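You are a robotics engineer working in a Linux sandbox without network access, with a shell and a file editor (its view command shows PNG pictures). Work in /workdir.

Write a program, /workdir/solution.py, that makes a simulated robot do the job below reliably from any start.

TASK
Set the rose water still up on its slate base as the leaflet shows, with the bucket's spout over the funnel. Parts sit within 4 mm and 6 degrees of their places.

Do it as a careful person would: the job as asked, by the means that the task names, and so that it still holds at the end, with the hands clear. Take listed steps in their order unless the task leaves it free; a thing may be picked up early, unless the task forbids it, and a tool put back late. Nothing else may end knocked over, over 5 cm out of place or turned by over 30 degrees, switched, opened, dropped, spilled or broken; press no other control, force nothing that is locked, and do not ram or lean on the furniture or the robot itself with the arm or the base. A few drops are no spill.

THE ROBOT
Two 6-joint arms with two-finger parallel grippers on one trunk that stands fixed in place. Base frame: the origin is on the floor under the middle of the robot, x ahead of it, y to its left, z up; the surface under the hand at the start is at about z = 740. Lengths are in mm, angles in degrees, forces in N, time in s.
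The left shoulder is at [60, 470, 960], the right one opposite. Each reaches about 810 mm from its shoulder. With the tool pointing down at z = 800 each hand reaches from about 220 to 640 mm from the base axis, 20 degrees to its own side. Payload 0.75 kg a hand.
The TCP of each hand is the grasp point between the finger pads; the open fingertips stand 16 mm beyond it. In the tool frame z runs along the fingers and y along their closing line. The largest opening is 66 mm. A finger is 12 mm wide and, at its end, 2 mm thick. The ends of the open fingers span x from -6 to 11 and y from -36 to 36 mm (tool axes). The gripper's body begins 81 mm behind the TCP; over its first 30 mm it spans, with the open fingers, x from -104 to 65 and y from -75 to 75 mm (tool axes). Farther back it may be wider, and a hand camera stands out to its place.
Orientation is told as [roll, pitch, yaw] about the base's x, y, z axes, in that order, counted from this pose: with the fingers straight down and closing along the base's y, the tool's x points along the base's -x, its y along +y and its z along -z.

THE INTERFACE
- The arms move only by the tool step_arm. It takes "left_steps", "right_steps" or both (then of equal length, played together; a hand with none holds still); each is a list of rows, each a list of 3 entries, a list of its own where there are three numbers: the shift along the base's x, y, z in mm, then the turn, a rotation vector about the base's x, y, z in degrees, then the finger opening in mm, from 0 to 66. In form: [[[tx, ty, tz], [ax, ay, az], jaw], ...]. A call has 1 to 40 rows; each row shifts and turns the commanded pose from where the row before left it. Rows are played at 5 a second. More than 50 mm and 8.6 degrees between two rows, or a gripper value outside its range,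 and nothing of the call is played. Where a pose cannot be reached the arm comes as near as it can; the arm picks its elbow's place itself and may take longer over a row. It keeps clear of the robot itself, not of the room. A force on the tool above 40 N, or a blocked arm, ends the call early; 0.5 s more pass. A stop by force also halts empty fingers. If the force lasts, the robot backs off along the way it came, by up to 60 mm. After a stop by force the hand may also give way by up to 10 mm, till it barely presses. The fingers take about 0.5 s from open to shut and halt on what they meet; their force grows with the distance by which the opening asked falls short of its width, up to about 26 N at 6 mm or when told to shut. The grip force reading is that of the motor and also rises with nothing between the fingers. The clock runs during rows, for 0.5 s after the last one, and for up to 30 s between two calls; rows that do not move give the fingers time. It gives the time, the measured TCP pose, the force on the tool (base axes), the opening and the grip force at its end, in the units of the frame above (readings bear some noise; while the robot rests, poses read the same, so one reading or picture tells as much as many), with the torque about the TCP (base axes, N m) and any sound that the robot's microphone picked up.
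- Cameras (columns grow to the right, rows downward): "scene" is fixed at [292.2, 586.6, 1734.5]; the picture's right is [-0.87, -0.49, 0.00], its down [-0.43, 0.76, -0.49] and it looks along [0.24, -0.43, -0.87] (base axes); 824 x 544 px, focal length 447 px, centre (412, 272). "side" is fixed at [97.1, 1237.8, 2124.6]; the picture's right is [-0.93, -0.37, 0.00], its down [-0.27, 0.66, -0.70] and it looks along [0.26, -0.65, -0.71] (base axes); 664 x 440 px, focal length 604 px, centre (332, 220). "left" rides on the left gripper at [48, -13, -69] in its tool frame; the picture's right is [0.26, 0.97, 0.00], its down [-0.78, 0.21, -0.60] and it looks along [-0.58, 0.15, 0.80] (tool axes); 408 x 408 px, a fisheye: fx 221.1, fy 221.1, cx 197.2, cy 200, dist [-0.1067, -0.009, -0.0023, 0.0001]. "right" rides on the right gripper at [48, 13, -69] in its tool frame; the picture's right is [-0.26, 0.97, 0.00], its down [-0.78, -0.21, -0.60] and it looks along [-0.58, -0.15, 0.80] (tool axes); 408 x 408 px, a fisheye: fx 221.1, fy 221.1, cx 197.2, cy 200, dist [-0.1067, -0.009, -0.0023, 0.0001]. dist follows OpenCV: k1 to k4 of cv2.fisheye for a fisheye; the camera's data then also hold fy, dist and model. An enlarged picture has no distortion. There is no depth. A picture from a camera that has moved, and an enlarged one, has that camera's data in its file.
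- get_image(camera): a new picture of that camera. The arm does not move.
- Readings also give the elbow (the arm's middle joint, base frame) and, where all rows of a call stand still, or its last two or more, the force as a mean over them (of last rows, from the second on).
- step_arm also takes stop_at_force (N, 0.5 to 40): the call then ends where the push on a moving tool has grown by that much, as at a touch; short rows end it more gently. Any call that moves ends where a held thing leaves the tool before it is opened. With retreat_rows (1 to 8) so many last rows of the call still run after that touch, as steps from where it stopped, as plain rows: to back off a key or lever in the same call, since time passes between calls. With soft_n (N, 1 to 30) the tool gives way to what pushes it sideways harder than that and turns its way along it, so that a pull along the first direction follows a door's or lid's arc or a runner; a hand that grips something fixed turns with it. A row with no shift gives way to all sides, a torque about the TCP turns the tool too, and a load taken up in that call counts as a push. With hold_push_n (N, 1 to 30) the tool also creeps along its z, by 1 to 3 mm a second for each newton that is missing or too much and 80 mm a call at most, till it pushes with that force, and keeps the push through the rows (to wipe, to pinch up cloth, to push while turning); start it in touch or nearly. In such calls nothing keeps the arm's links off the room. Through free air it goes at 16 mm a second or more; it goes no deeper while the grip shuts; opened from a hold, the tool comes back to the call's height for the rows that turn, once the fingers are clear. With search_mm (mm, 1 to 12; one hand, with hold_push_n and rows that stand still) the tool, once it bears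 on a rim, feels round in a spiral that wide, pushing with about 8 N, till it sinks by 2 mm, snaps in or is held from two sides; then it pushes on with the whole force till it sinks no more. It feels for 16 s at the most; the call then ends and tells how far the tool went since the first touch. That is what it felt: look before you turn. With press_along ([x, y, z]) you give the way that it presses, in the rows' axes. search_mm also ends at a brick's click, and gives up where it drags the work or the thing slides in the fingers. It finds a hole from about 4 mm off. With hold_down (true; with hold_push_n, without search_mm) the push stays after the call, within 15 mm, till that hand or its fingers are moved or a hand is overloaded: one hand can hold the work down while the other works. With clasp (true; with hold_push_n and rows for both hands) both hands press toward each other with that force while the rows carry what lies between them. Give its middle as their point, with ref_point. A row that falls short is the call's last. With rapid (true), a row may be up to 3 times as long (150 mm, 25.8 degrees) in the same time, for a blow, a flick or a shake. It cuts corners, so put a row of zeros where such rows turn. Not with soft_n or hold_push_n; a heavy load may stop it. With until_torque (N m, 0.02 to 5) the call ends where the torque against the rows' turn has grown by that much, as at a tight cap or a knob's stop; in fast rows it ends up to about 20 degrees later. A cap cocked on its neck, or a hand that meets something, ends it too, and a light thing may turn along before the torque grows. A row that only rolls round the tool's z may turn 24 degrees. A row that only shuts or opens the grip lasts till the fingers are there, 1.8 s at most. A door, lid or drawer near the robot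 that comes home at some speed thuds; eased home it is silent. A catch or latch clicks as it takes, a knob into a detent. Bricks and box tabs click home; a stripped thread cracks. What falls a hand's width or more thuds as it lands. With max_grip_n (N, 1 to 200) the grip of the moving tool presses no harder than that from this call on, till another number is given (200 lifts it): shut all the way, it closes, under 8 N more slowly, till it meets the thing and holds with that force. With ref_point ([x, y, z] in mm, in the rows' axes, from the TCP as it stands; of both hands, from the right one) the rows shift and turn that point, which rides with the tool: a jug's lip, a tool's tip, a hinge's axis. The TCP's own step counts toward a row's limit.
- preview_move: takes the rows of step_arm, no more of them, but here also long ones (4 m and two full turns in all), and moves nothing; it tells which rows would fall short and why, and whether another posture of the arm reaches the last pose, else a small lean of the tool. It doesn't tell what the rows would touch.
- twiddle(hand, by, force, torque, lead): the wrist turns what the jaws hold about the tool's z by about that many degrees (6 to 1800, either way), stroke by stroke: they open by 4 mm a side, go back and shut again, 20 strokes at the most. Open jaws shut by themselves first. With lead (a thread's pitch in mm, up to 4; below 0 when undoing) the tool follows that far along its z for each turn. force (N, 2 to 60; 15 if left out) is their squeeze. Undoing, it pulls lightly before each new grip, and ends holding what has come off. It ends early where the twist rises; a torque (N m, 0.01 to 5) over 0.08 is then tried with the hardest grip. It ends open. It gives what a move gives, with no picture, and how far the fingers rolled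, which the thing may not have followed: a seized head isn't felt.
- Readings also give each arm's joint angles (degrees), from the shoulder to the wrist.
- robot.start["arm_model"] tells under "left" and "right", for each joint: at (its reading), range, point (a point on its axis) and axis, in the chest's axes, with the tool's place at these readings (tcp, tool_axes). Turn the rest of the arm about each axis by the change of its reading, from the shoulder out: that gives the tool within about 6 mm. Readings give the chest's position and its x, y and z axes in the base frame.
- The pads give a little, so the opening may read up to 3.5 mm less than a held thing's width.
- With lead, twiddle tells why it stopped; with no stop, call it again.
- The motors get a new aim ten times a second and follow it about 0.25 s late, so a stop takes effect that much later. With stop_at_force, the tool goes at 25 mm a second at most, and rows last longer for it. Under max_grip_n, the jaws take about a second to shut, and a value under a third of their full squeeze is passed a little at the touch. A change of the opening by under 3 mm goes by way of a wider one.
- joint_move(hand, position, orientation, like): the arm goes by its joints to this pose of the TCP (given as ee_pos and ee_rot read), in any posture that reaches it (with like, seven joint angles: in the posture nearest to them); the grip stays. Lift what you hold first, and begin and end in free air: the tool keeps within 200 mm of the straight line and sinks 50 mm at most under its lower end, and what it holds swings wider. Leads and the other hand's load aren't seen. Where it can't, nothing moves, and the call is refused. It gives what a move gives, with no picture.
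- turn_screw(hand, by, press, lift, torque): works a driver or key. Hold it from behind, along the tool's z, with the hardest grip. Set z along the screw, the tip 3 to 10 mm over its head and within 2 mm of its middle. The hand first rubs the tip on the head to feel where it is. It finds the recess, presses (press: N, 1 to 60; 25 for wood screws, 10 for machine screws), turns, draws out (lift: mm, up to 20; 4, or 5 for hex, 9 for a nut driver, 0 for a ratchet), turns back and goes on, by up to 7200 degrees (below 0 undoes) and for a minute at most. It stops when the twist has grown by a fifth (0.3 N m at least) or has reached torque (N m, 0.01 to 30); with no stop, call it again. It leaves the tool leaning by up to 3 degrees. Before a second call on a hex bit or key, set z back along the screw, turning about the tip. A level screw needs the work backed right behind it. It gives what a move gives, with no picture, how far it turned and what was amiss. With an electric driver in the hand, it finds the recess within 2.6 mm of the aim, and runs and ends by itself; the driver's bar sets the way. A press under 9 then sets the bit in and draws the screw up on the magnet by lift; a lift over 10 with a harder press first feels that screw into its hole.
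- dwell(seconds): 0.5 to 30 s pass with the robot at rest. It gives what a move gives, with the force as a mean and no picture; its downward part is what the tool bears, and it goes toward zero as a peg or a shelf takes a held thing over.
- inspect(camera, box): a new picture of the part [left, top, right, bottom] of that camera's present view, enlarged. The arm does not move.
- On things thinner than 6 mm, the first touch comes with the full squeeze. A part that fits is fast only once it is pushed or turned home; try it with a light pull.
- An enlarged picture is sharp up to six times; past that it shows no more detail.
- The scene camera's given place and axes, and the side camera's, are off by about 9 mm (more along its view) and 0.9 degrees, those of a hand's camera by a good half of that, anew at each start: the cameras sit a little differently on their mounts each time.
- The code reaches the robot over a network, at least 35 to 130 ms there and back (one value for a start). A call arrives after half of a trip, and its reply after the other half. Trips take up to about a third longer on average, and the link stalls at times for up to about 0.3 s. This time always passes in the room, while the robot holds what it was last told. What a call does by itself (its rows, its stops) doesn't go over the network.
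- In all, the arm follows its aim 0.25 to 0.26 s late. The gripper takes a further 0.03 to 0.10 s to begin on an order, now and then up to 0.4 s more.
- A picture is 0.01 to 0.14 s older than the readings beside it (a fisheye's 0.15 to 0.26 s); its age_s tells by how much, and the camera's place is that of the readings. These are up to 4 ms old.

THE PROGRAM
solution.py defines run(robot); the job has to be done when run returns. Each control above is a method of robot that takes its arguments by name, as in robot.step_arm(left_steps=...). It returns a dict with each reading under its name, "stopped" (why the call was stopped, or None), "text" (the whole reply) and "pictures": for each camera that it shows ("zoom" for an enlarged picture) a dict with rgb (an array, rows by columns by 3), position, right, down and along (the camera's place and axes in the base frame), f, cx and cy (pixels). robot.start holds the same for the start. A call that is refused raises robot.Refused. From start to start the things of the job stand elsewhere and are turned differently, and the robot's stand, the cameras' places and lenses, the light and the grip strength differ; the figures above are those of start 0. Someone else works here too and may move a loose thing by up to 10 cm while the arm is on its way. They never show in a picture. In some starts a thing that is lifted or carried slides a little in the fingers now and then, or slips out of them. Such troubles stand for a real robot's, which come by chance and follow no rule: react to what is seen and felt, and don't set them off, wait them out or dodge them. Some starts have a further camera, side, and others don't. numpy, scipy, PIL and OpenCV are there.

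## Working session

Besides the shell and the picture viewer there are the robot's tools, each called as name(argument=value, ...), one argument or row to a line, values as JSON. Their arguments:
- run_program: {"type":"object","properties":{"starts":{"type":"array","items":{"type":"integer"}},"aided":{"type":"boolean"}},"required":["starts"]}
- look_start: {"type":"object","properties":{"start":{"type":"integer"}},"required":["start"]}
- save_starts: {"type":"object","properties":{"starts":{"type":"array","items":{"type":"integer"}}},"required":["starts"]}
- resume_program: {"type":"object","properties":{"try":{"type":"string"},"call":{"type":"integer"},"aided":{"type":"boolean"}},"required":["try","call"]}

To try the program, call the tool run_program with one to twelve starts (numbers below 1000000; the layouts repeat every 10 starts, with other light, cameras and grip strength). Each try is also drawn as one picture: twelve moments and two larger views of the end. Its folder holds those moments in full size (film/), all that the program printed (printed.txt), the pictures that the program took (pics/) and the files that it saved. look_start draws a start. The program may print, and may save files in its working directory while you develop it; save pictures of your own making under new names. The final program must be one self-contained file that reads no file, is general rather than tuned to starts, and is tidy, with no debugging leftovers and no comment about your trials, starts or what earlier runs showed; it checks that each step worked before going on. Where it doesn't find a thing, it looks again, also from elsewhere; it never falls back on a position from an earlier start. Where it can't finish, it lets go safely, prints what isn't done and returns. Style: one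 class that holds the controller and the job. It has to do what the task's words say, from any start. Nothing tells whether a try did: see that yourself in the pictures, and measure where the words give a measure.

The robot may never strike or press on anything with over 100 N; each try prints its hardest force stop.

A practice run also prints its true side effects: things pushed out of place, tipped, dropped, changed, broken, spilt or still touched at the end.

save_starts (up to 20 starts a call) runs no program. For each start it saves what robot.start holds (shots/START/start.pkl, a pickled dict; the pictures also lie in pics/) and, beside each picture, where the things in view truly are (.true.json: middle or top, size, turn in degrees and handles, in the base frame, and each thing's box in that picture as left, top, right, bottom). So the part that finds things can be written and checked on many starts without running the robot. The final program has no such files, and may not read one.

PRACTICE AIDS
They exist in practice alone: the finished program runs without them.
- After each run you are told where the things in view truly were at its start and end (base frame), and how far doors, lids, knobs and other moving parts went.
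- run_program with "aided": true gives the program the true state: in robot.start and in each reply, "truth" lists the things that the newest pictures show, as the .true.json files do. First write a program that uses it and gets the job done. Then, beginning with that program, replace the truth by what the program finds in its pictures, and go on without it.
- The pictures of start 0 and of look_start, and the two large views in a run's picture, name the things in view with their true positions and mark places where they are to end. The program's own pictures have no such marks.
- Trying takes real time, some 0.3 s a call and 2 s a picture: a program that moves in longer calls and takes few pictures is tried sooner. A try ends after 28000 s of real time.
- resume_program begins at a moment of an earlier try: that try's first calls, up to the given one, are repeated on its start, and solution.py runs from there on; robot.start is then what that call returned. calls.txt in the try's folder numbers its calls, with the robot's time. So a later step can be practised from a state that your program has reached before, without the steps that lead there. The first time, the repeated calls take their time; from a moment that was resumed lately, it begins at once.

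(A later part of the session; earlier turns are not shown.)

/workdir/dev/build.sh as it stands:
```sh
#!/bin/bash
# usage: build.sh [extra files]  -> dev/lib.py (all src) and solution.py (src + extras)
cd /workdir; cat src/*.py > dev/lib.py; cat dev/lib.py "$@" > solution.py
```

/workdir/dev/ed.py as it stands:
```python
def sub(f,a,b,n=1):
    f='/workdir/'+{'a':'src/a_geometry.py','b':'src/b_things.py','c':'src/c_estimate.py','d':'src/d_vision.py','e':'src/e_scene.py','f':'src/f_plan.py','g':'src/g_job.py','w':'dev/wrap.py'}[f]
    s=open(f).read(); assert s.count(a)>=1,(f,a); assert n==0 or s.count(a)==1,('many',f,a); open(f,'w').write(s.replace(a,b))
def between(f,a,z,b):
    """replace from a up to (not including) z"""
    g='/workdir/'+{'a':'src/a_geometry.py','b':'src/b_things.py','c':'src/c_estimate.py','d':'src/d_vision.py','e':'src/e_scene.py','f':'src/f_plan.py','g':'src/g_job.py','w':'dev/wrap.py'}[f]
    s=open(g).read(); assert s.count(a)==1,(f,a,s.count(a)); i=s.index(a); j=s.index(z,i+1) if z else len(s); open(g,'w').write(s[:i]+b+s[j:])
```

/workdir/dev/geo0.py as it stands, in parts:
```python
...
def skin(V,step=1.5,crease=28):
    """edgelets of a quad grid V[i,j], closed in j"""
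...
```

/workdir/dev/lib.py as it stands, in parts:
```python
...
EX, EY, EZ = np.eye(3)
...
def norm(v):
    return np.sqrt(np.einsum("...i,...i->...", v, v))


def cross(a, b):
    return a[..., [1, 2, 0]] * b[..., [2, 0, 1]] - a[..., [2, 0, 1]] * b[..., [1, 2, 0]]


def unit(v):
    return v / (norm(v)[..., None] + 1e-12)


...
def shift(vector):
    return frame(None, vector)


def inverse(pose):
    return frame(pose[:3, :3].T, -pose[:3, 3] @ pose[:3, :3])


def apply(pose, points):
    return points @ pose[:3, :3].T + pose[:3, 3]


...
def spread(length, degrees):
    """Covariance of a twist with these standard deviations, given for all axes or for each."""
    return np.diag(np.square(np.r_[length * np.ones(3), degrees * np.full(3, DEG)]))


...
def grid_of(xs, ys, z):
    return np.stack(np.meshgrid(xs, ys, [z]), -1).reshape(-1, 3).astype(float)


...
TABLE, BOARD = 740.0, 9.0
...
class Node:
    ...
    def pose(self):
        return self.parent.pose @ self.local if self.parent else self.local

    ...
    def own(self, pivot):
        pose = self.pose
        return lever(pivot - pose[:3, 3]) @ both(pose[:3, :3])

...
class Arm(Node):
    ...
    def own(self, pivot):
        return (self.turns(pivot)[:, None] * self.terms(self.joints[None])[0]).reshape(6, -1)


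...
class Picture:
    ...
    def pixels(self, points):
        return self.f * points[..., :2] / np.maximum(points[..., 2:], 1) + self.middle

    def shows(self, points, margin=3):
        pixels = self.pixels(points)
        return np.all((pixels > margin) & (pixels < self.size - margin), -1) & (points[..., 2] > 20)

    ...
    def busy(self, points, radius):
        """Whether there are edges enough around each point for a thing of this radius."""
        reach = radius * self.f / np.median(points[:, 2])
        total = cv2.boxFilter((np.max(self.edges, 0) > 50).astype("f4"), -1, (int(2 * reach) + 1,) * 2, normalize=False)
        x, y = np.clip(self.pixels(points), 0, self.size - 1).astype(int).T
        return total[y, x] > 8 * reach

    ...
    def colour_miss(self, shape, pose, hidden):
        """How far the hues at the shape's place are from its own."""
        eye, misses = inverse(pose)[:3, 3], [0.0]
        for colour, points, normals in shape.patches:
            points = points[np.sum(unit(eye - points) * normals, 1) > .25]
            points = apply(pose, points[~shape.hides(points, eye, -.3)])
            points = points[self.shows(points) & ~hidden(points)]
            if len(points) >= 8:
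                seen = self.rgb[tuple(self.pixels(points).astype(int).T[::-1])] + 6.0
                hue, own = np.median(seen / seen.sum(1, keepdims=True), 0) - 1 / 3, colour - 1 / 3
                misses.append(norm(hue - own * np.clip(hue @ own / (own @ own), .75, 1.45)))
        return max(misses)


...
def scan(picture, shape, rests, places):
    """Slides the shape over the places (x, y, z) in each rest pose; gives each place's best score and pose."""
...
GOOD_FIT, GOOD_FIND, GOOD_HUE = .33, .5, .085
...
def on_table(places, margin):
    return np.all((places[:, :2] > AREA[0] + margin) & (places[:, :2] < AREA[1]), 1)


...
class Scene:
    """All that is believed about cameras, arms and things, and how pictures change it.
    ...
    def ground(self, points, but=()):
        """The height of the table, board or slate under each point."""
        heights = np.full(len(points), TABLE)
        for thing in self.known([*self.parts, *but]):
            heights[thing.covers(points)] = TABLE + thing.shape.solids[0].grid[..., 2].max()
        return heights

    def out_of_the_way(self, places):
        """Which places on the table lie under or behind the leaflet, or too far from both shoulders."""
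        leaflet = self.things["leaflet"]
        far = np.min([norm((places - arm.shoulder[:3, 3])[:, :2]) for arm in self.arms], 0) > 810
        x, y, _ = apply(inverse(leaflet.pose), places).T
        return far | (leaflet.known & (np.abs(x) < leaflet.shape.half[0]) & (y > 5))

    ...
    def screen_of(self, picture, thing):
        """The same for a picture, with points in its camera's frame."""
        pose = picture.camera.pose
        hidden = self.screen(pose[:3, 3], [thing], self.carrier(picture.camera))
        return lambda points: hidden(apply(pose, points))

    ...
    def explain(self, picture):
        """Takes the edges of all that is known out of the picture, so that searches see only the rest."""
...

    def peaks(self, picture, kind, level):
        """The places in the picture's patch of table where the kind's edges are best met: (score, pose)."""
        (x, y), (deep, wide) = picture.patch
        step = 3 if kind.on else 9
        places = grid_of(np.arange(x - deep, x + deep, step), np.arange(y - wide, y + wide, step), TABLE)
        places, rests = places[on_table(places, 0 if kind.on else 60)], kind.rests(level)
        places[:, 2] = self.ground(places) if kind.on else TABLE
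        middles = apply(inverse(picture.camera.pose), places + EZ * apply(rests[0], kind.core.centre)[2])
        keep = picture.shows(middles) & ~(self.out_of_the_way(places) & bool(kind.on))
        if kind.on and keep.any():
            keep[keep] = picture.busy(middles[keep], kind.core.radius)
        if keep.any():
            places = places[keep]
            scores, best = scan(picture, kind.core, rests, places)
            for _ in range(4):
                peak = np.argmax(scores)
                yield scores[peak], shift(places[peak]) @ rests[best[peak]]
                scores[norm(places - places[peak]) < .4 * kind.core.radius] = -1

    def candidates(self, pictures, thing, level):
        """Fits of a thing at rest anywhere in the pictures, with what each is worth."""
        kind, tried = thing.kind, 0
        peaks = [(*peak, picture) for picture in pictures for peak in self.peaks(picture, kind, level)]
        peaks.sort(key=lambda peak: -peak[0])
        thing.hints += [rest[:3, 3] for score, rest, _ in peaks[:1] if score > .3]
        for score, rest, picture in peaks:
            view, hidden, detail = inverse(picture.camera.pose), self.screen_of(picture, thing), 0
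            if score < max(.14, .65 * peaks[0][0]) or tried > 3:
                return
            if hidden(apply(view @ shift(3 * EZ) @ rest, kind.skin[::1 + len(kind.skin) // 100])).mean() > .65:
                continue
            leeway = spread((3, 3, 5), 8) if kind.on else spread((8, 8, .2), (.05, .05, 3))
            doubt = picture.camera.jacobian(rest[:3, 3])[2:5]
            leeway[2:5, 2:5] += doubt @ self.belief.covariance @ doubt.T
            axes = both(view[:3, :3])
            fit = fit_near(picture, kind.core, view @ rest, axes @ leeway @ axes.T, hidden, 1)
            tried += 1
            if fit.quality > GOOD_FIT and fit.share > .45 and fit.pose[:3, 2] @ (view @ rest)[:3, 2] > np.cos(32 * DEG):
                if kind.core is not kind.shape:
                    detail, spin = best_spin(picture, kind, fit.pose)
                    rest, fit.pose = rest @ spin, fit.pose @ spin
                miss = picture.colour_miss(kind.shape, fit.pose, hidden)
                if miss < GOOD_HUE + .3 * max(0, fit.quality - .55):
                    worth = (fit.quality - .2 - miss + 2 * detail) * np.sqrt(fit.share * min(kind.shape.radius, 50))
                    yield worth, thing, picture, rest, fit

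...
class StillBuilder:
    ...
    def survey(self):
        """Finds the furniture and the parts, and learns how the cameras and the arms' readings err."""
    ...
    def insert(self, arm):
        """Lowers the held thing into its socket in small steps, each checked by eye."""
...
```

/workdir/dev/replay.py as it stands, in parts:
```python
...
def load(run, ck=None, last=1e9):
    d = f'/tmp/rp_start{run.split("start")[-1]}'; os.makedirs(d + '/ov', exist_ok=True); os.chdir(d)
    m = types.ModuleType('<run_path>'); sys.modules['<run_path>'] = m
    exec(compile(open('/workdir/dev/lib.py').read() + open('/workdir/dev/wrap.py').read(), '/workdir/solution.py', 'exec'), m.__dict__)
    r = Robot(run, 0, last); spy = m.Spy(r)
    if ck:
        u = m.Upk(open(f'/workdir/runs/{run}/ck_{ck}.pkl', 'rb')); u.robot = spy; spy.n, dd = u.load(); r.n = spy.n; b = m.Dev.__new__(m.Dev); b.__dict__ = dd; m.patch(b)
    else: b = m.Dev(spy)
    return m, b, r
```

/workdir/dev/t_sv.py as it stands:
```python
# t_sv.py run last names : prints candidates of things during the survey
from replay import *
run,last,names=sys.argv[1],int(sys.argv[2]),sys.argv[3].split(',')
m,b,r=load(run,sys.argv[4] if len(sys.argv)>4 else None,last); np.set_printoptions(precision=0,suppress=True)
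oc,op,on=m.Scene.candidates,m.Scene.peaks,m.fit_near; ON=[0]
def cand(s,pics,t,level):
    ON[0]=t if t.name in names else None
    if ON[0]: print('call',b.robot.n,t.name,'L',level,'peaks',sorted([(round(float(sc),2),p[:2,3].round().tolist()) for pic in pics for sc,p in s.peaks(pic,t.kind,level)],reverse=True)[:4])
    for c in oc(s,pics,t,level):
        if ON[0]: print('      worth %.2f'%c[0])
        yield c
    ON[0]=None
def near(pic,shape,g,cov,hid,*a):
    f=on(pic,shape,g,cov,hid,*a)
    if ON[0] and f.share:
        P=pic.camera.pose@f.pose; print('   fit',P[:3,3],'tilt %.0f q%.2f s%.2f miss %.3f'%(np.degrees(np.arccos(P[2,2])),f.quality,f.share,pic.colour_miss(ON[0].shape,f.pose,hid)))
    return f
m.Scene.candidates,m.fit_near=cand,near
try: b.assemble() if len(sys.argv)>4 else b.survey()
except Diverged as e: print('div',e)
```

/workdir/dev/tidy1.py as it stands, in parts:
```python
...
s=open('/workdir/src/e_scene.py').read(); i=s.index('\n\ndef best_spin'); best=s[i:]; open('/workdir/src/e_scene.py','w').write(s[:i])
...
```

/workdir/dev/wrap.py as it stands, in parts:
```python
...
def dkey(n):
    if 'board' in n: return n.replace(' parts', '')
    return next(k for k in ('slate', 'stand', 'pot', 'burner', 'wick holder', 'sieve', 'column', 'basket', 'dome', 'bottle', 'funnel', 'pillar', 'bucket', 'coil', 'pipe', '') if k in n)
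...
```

View /workdir/view/a.png

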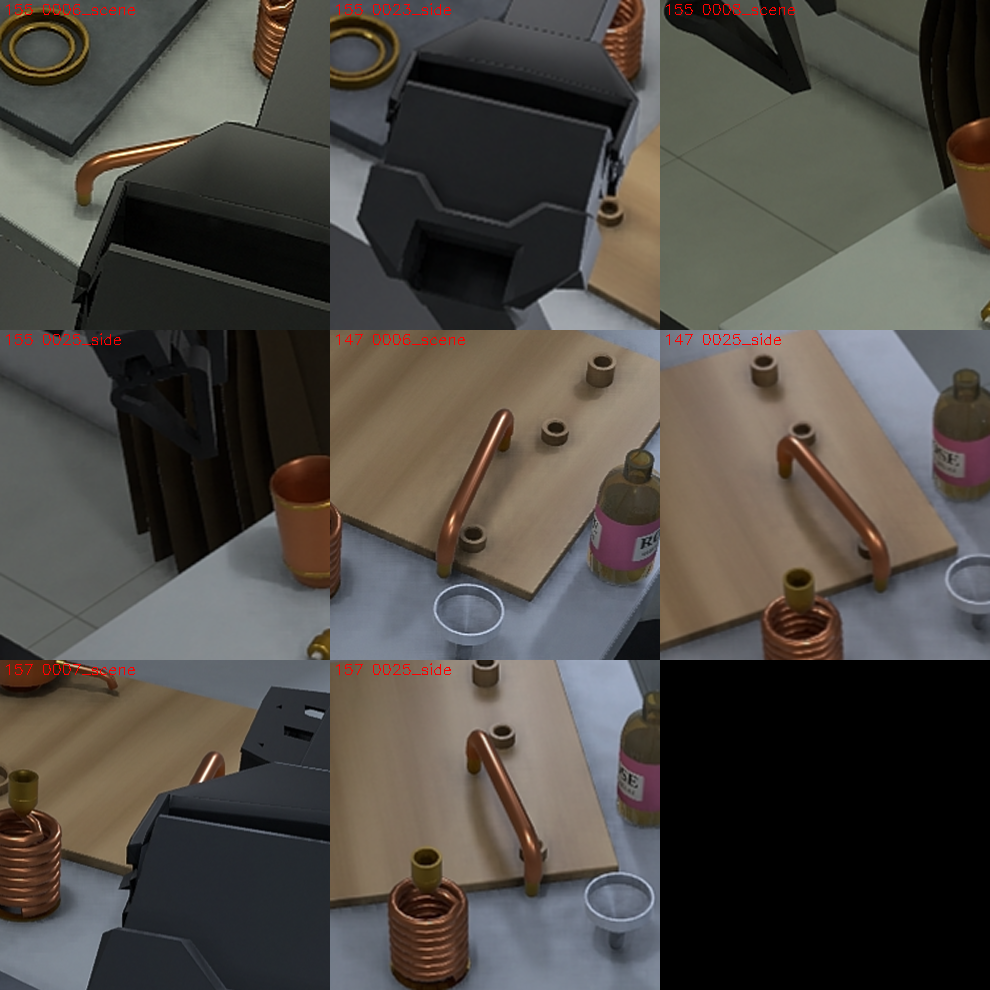

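```bash
cd /workdir/dev; export OMP_NUM_THREADS=1 OPENBLAS_NUM_THREADS=1; cat > t_cand.py <<'E'
# t_cand.py out runs... : first-pass candidates of all parts against the truth
from replay import *
import json,time
out={}; t0=time.process_time()
class Done(BaseException): pass
for run in sys.argv[2:]:
    run=os.path.basename(run); m,b,r=load(run,None,40)
    tr={m.dkey(t['name']):t for f in glob.glob(f'/workdir/shots/{m.START%10}/pics/*.true.json') for t in json.load(open(f))['things']}
    od=m.Scene.discover
    def disc(s,pics,things,level,bar):
        if not things[0].kind.on: yield from od(s,pics,things,level,bar); return
        for p in pics: s.explain(p)
        for t in things:
            lv=0 if tr[t.name]['tilt']<35 else 1; res=[]
            for w,_,p,rest,f in s.candidates(pics,t,lv):
                c=m.apply(p.camera.pose@f.pose,t.kind.core.centre); eye=p.camera.pose[:3,3]; d=m.norm(m.cross(m.unit(c-eye),tr[t.name]['centre']-eye))
                if f.quality>bar-.01*max(0,26-t.shape.radius*p.f/f.pose[2,3]): res.append((round(float(w),2),bool(d<38)))
            out[run,t.name]=sorted(res,reverse=True)
        raise Done
    m.Scene.discover=disc
    try: b.survey()
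    except Done: pass
    except Diverged: print('div',run)
pickle.dump(out,open(sys.argv[1],'wb'))
print('n',len(out),'has true',sum(any(k for w,k in v) for v in out.values()),'top true',sum(bool(v) and v[0][1] for v in out.values()),'false',sum(not k for v in out.values() for w,k in v),'cpu %.0f'%(time.process_time()-t0))
print('missed',[(r[9:],n) for (r,n),v in out.items() if not any(k for w,k in v)])
E
python t_cand.py /tmp/old.pkl ../runs/02[56]_*
cat > /tmp/e4.py <<'E'
import sys; sys.path.insert(0,'/workdir/dev')
from ed import *
sub('d','''        """How far the hues at the shape's place are from its own."""
        eye, misses = inverse(pose)[:3, 3], [0.0]
''','''        """How far the hues at the shape's place are from its own; what is very dark counts as grey."""
        eye, misses, dark = inverse(pose)[:3, 3], [0.0], .6 * np.median(self.rgb[::16, ::16])
''')
sub('d','''                seen = self.rgb[tuple(self.pixels(points).astype(int).T[::-1])] + 6.0
''','''                seen = self.rgb[tuple(self.pixels(points).astype(int).T[::-1])].astype(float)
                seen += np.maximum(dark - seen.max(1, keepdims=True), 6)
''')
between('e','    def peaks(self, picture, kind, level):','            leeway = spread((3, 3, 5), 8)','''    def peaks(self, picture, thing, level):
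        """The poses in a picture's patch of table that best meet a thing's edges, in sight and of about its hue."""
        kind, view, hidden = thing.kind, inverse(picture.camera.pose), self.screen_of(picture, thing)
        (x, y), (deep, wide) = picture.patch
        step = 3 if kind.on else 9
        places = grid_of(np.arange(x - deep, x + deep, step), np.arange(y - wide, y + wide, step), TABLE)
        places, rests = places[on_table(places, 0 if kind.on else 60)], kind.rests(level)
        places[:, 2] = self.ground(places) if kind.on else TABLE
        middles = apply(view, places + EZ * apply(rests[0], kind.core.centre)[2])
        keep = picture.shows(middles) & ~(self.out_of_the_way(places) & bool(kind.on))
        if kind.on and keep.any():
            keep[keep] = picture.busy(middles[keep], kind.core.radius)
        if not keep.any():
            return
        places = places[keep]
        scores, best = scan(picture, kind.core, rests, places)
        for _ in range(10):
            peak = np.argmax(scores)
            rest = shift(places[peak]) @ rests[best[peak]]
            if scores[peak] < .14:
                return
            if hidden(apply(view @ rest, kind.skin[::1 + len(kind.skin) // 100])).mean() < .65:
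                if picture.colour_miss(kind.core, view @ rest, hidden) < 2 * GOOD_HUE:
                    yield scores[peak], rest, picture
            scores[norm(places - places[peak]) < .4 * kind.core.radius] = -1

    def candidates(self, pictures, thing, level):
        """Fits of a thing at rest anywhere in the pictures, with what each is worth."""
        kind = thing.kind
        peaks = [peak for picture in pictures for peak in islice(self.peaks(picture, thing, level), 4)]
        peaks.sort(key=lambda peak: -peak[0])
        thing.hints += [rest[:3, 3] for score, rest, _ in peaks[:1] if score > .3]
        for score, rest, picture in peaks[:4]:
            view, hidden, detail = inverse(picture.camera.pose), self.screen_of(picture, thing), 0
            if score < .65 * peaks[0][0]:
                return
''')
sub('e','''            tried += 1
''','')
E
python /tmp/e4.py; cat ../src/*.py > lib.py; awk 'length>120' lib.py; python t_cand.py /tmp/new.pkl ../runs/02[56]_*
```

```text
n 336 has true 306 top true 306 false 37 cpu 159
missed [('135', 'wick holder'), ('135', 'bucket'), ('140', 'sieve'), ('142', 'stand'), ('142', 'basket'), ('142', 'dome'), ('143', 'stand'), ('146', 'funnel'), ('147', 'bucket'), ('147', 'pipe'), ('149', 'sieve'), ('152', 'stand'), ('152', 'dome'), ('152', 'bucket'), ('151', 'bucket'), ('155', 'bucket'), ('155', 'coil'), ('155', 'pipe'), ('156', 'funnel'), ('157', 'column'), ('157', 'bottle'), ('157', 'funnel'), ('157', 'pipe'), ('158', 'stand'), ('159', 'burner'), ('159', 'sieve'), ('159', 'bucket'), ('160', 'sieve'), ('162', 'basket'), ('162', 'dome')]
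n 336 has true 311 top true 311 false 38 cpu 182
missed [('135', 'wick holder'), ('135', 'bucket'), ('140', 'sieve'), ('142', 'stand'), ('142', 'basket'), ('142', 'dome'), ('146', 'funnel'), ('147', 'bucket'), ('149', 'sieve'), ('152', 'dome'), ('152', 'bucket'), ('151', 'bucket'), ('155', 'bucket'), ('155', 'coil'), ('155', 'pipe'), ('156', 'funnel'), ('157', 'bottle'), ('157', 'funnel'), ('157', 'pipe'), ('159', 'burner'), ('159', 'sieve'), ('159', 'bucket'), ('160', 'sieve'), ('162', 'basket'), ('162', 'dome')]
```

```bash
cd /workdir/dev; export OMP_NUM_THREADS=1 OPENBLAS_NUM_THREADS=1; sed -i 's/for sc,p in s.peaks(pic,t.kind,level)/for sc,p,_ in s.peaks(pic,t,level)/' t_sv.py; python t_sv.py 026_start155 27 pipe | cut -c1-140 | tail -12; for a in "026_start151 11 bucket" "026_start159 11 bucket,burner" "026_start156 11 funnel"; do echo "== $a"; python t_sv.py $a | cut -c1-140 | head -12; done; cd ..; dev/build.sh dev/wrap.py
```

```text
   fit [547. 528. 740.] tilt 4 q0.47 s1.00 miss 0.143
call 21 pipe L 0 peaks [(0.3, [588.0, 646.0]), (0.29, [540.0, 610.0]), (0.28, [645.0, 577.0]), (0.26, [558.0, 550.0])]
   fit [595. 640. 739.] tilt 14 q0.32 s1.00 miss 0.116
   fit [535. 612. 744.] tilt 8 q0.25 s1.00 miss 0.164
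   fit [649. 575. 741.] tilt 2 q0.25 s1.00 miss 0.137
   fit [ 502. -567.  742.] tilt 4 q0.29 s1.00 miss 0.076
call 21 pipe L 1 peaks [(0.33, [696.0, 662.0]), (0.29, [664.0, 673.0]), (0.28, [663.0, 668.0]), (0.26, [664.0, 588.0])]
   fit [691. 664. 740.] tilt 82 q0.30 s1.00 miss 0.112
   fit [657. 665. 750.] tilt 89 q0.31 s1.00 miss 0.109
   fit [661. 663. 752.] tilt 96 q0.32 s1.00 miss 0.110
   fit [674. 586. 751.] tilt 96 q0.26 s1.00 miss 0.112
div (28, 'inspect')
== 026_start151 11 bucket
call 11 bucket L 0 peaks [(0.55, [482.0, -328.0]), (0.38, [371.0, 3.0]), (0.37, [648.0, 358.0]), (0.3, [780.0, -460.0])]
   fit [ 481. -327.  751.] tilt 1 q0.69 s1.00 miss 0.004
      worth 4.30
   fit [374.   1. 736.] tilt 3 q0.22 s1.00 miss 0.005
   fit [653. 347. 740.] tilt 8 q0.23 s0.99 miss 0.007
div (12, 'inspect')
== 026_start159 11 bucket,burner
call 11 burner L 0 peaks [(0.35, [615.0, -135.0]), (0.34, [278.0, -520.0]), (0.31, [531.0, 256.0]), (0.28, [461.0, -646.0])]
   fit [ 617. -135.  741.] tilt 5 q0.20 s1.00 miss 0.089
   fit [ 278. -523.  738.] tilt 10 q0.35 s0.79 miss 0.008
      worth 0.58
   fit [532. 254. 752.] tilt 28 q0.31 s1.00 miss 0.151
   fit [ 461. -649.  743.] tilt 16 q0.20 s1.00 miss 0.144
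call 11 bucket L 0 peaks [(0.55, [521.0, -328.0]), (0.37, [525.0, -331.0]), (0.37, [305.0, 117.0]), (0.34, [570.0, 111.0])]
   fit [ 520. -327.  750.] tilt 1 q0.64 s1.00 miss 0.004
      worth 3.91
   fit [307. 106. 743.] tilt 10 q0.39 s0.52 miss 0.001
      worth 1.22
   fit [ 520. -329.  749.] tilt 1 q0.63 s1.00 miss 0.002
== 026_start156 11 funnel
call 11 funnel L 0 peaks [(0.46, [335.0, 496.0]), (0.42, [314.0, -126.0]), (0.39, [335.0, 346.0]), (0.32, [561.0, 222.0])]
   fit [335. 495. 742.] tilt 2 q0.38 s1.00 miss 0.151
   fit [ 316. -124.  739.] tilt 2 q0.51 s1.00 miss 0.100
   fit [338. 347. 749.] tilt 2 q0.39 s1.00 miss 0.096
   fit [565. 215. 748.] tilt 17 q0.29 s1.00 miss 0.067
div (12, 'inspect')
```

```bash
cd /workdir; rm -rf runs/025_*/pics; tail -3 solution.py | cut -c1-80
```

```text
    try: b.run()
    except Exception: traceback.print_exc(limit=-3)
    flush_pic(); print('end %.0fs cpu %.0f calls %d seated' % (time.time() - T0,
```

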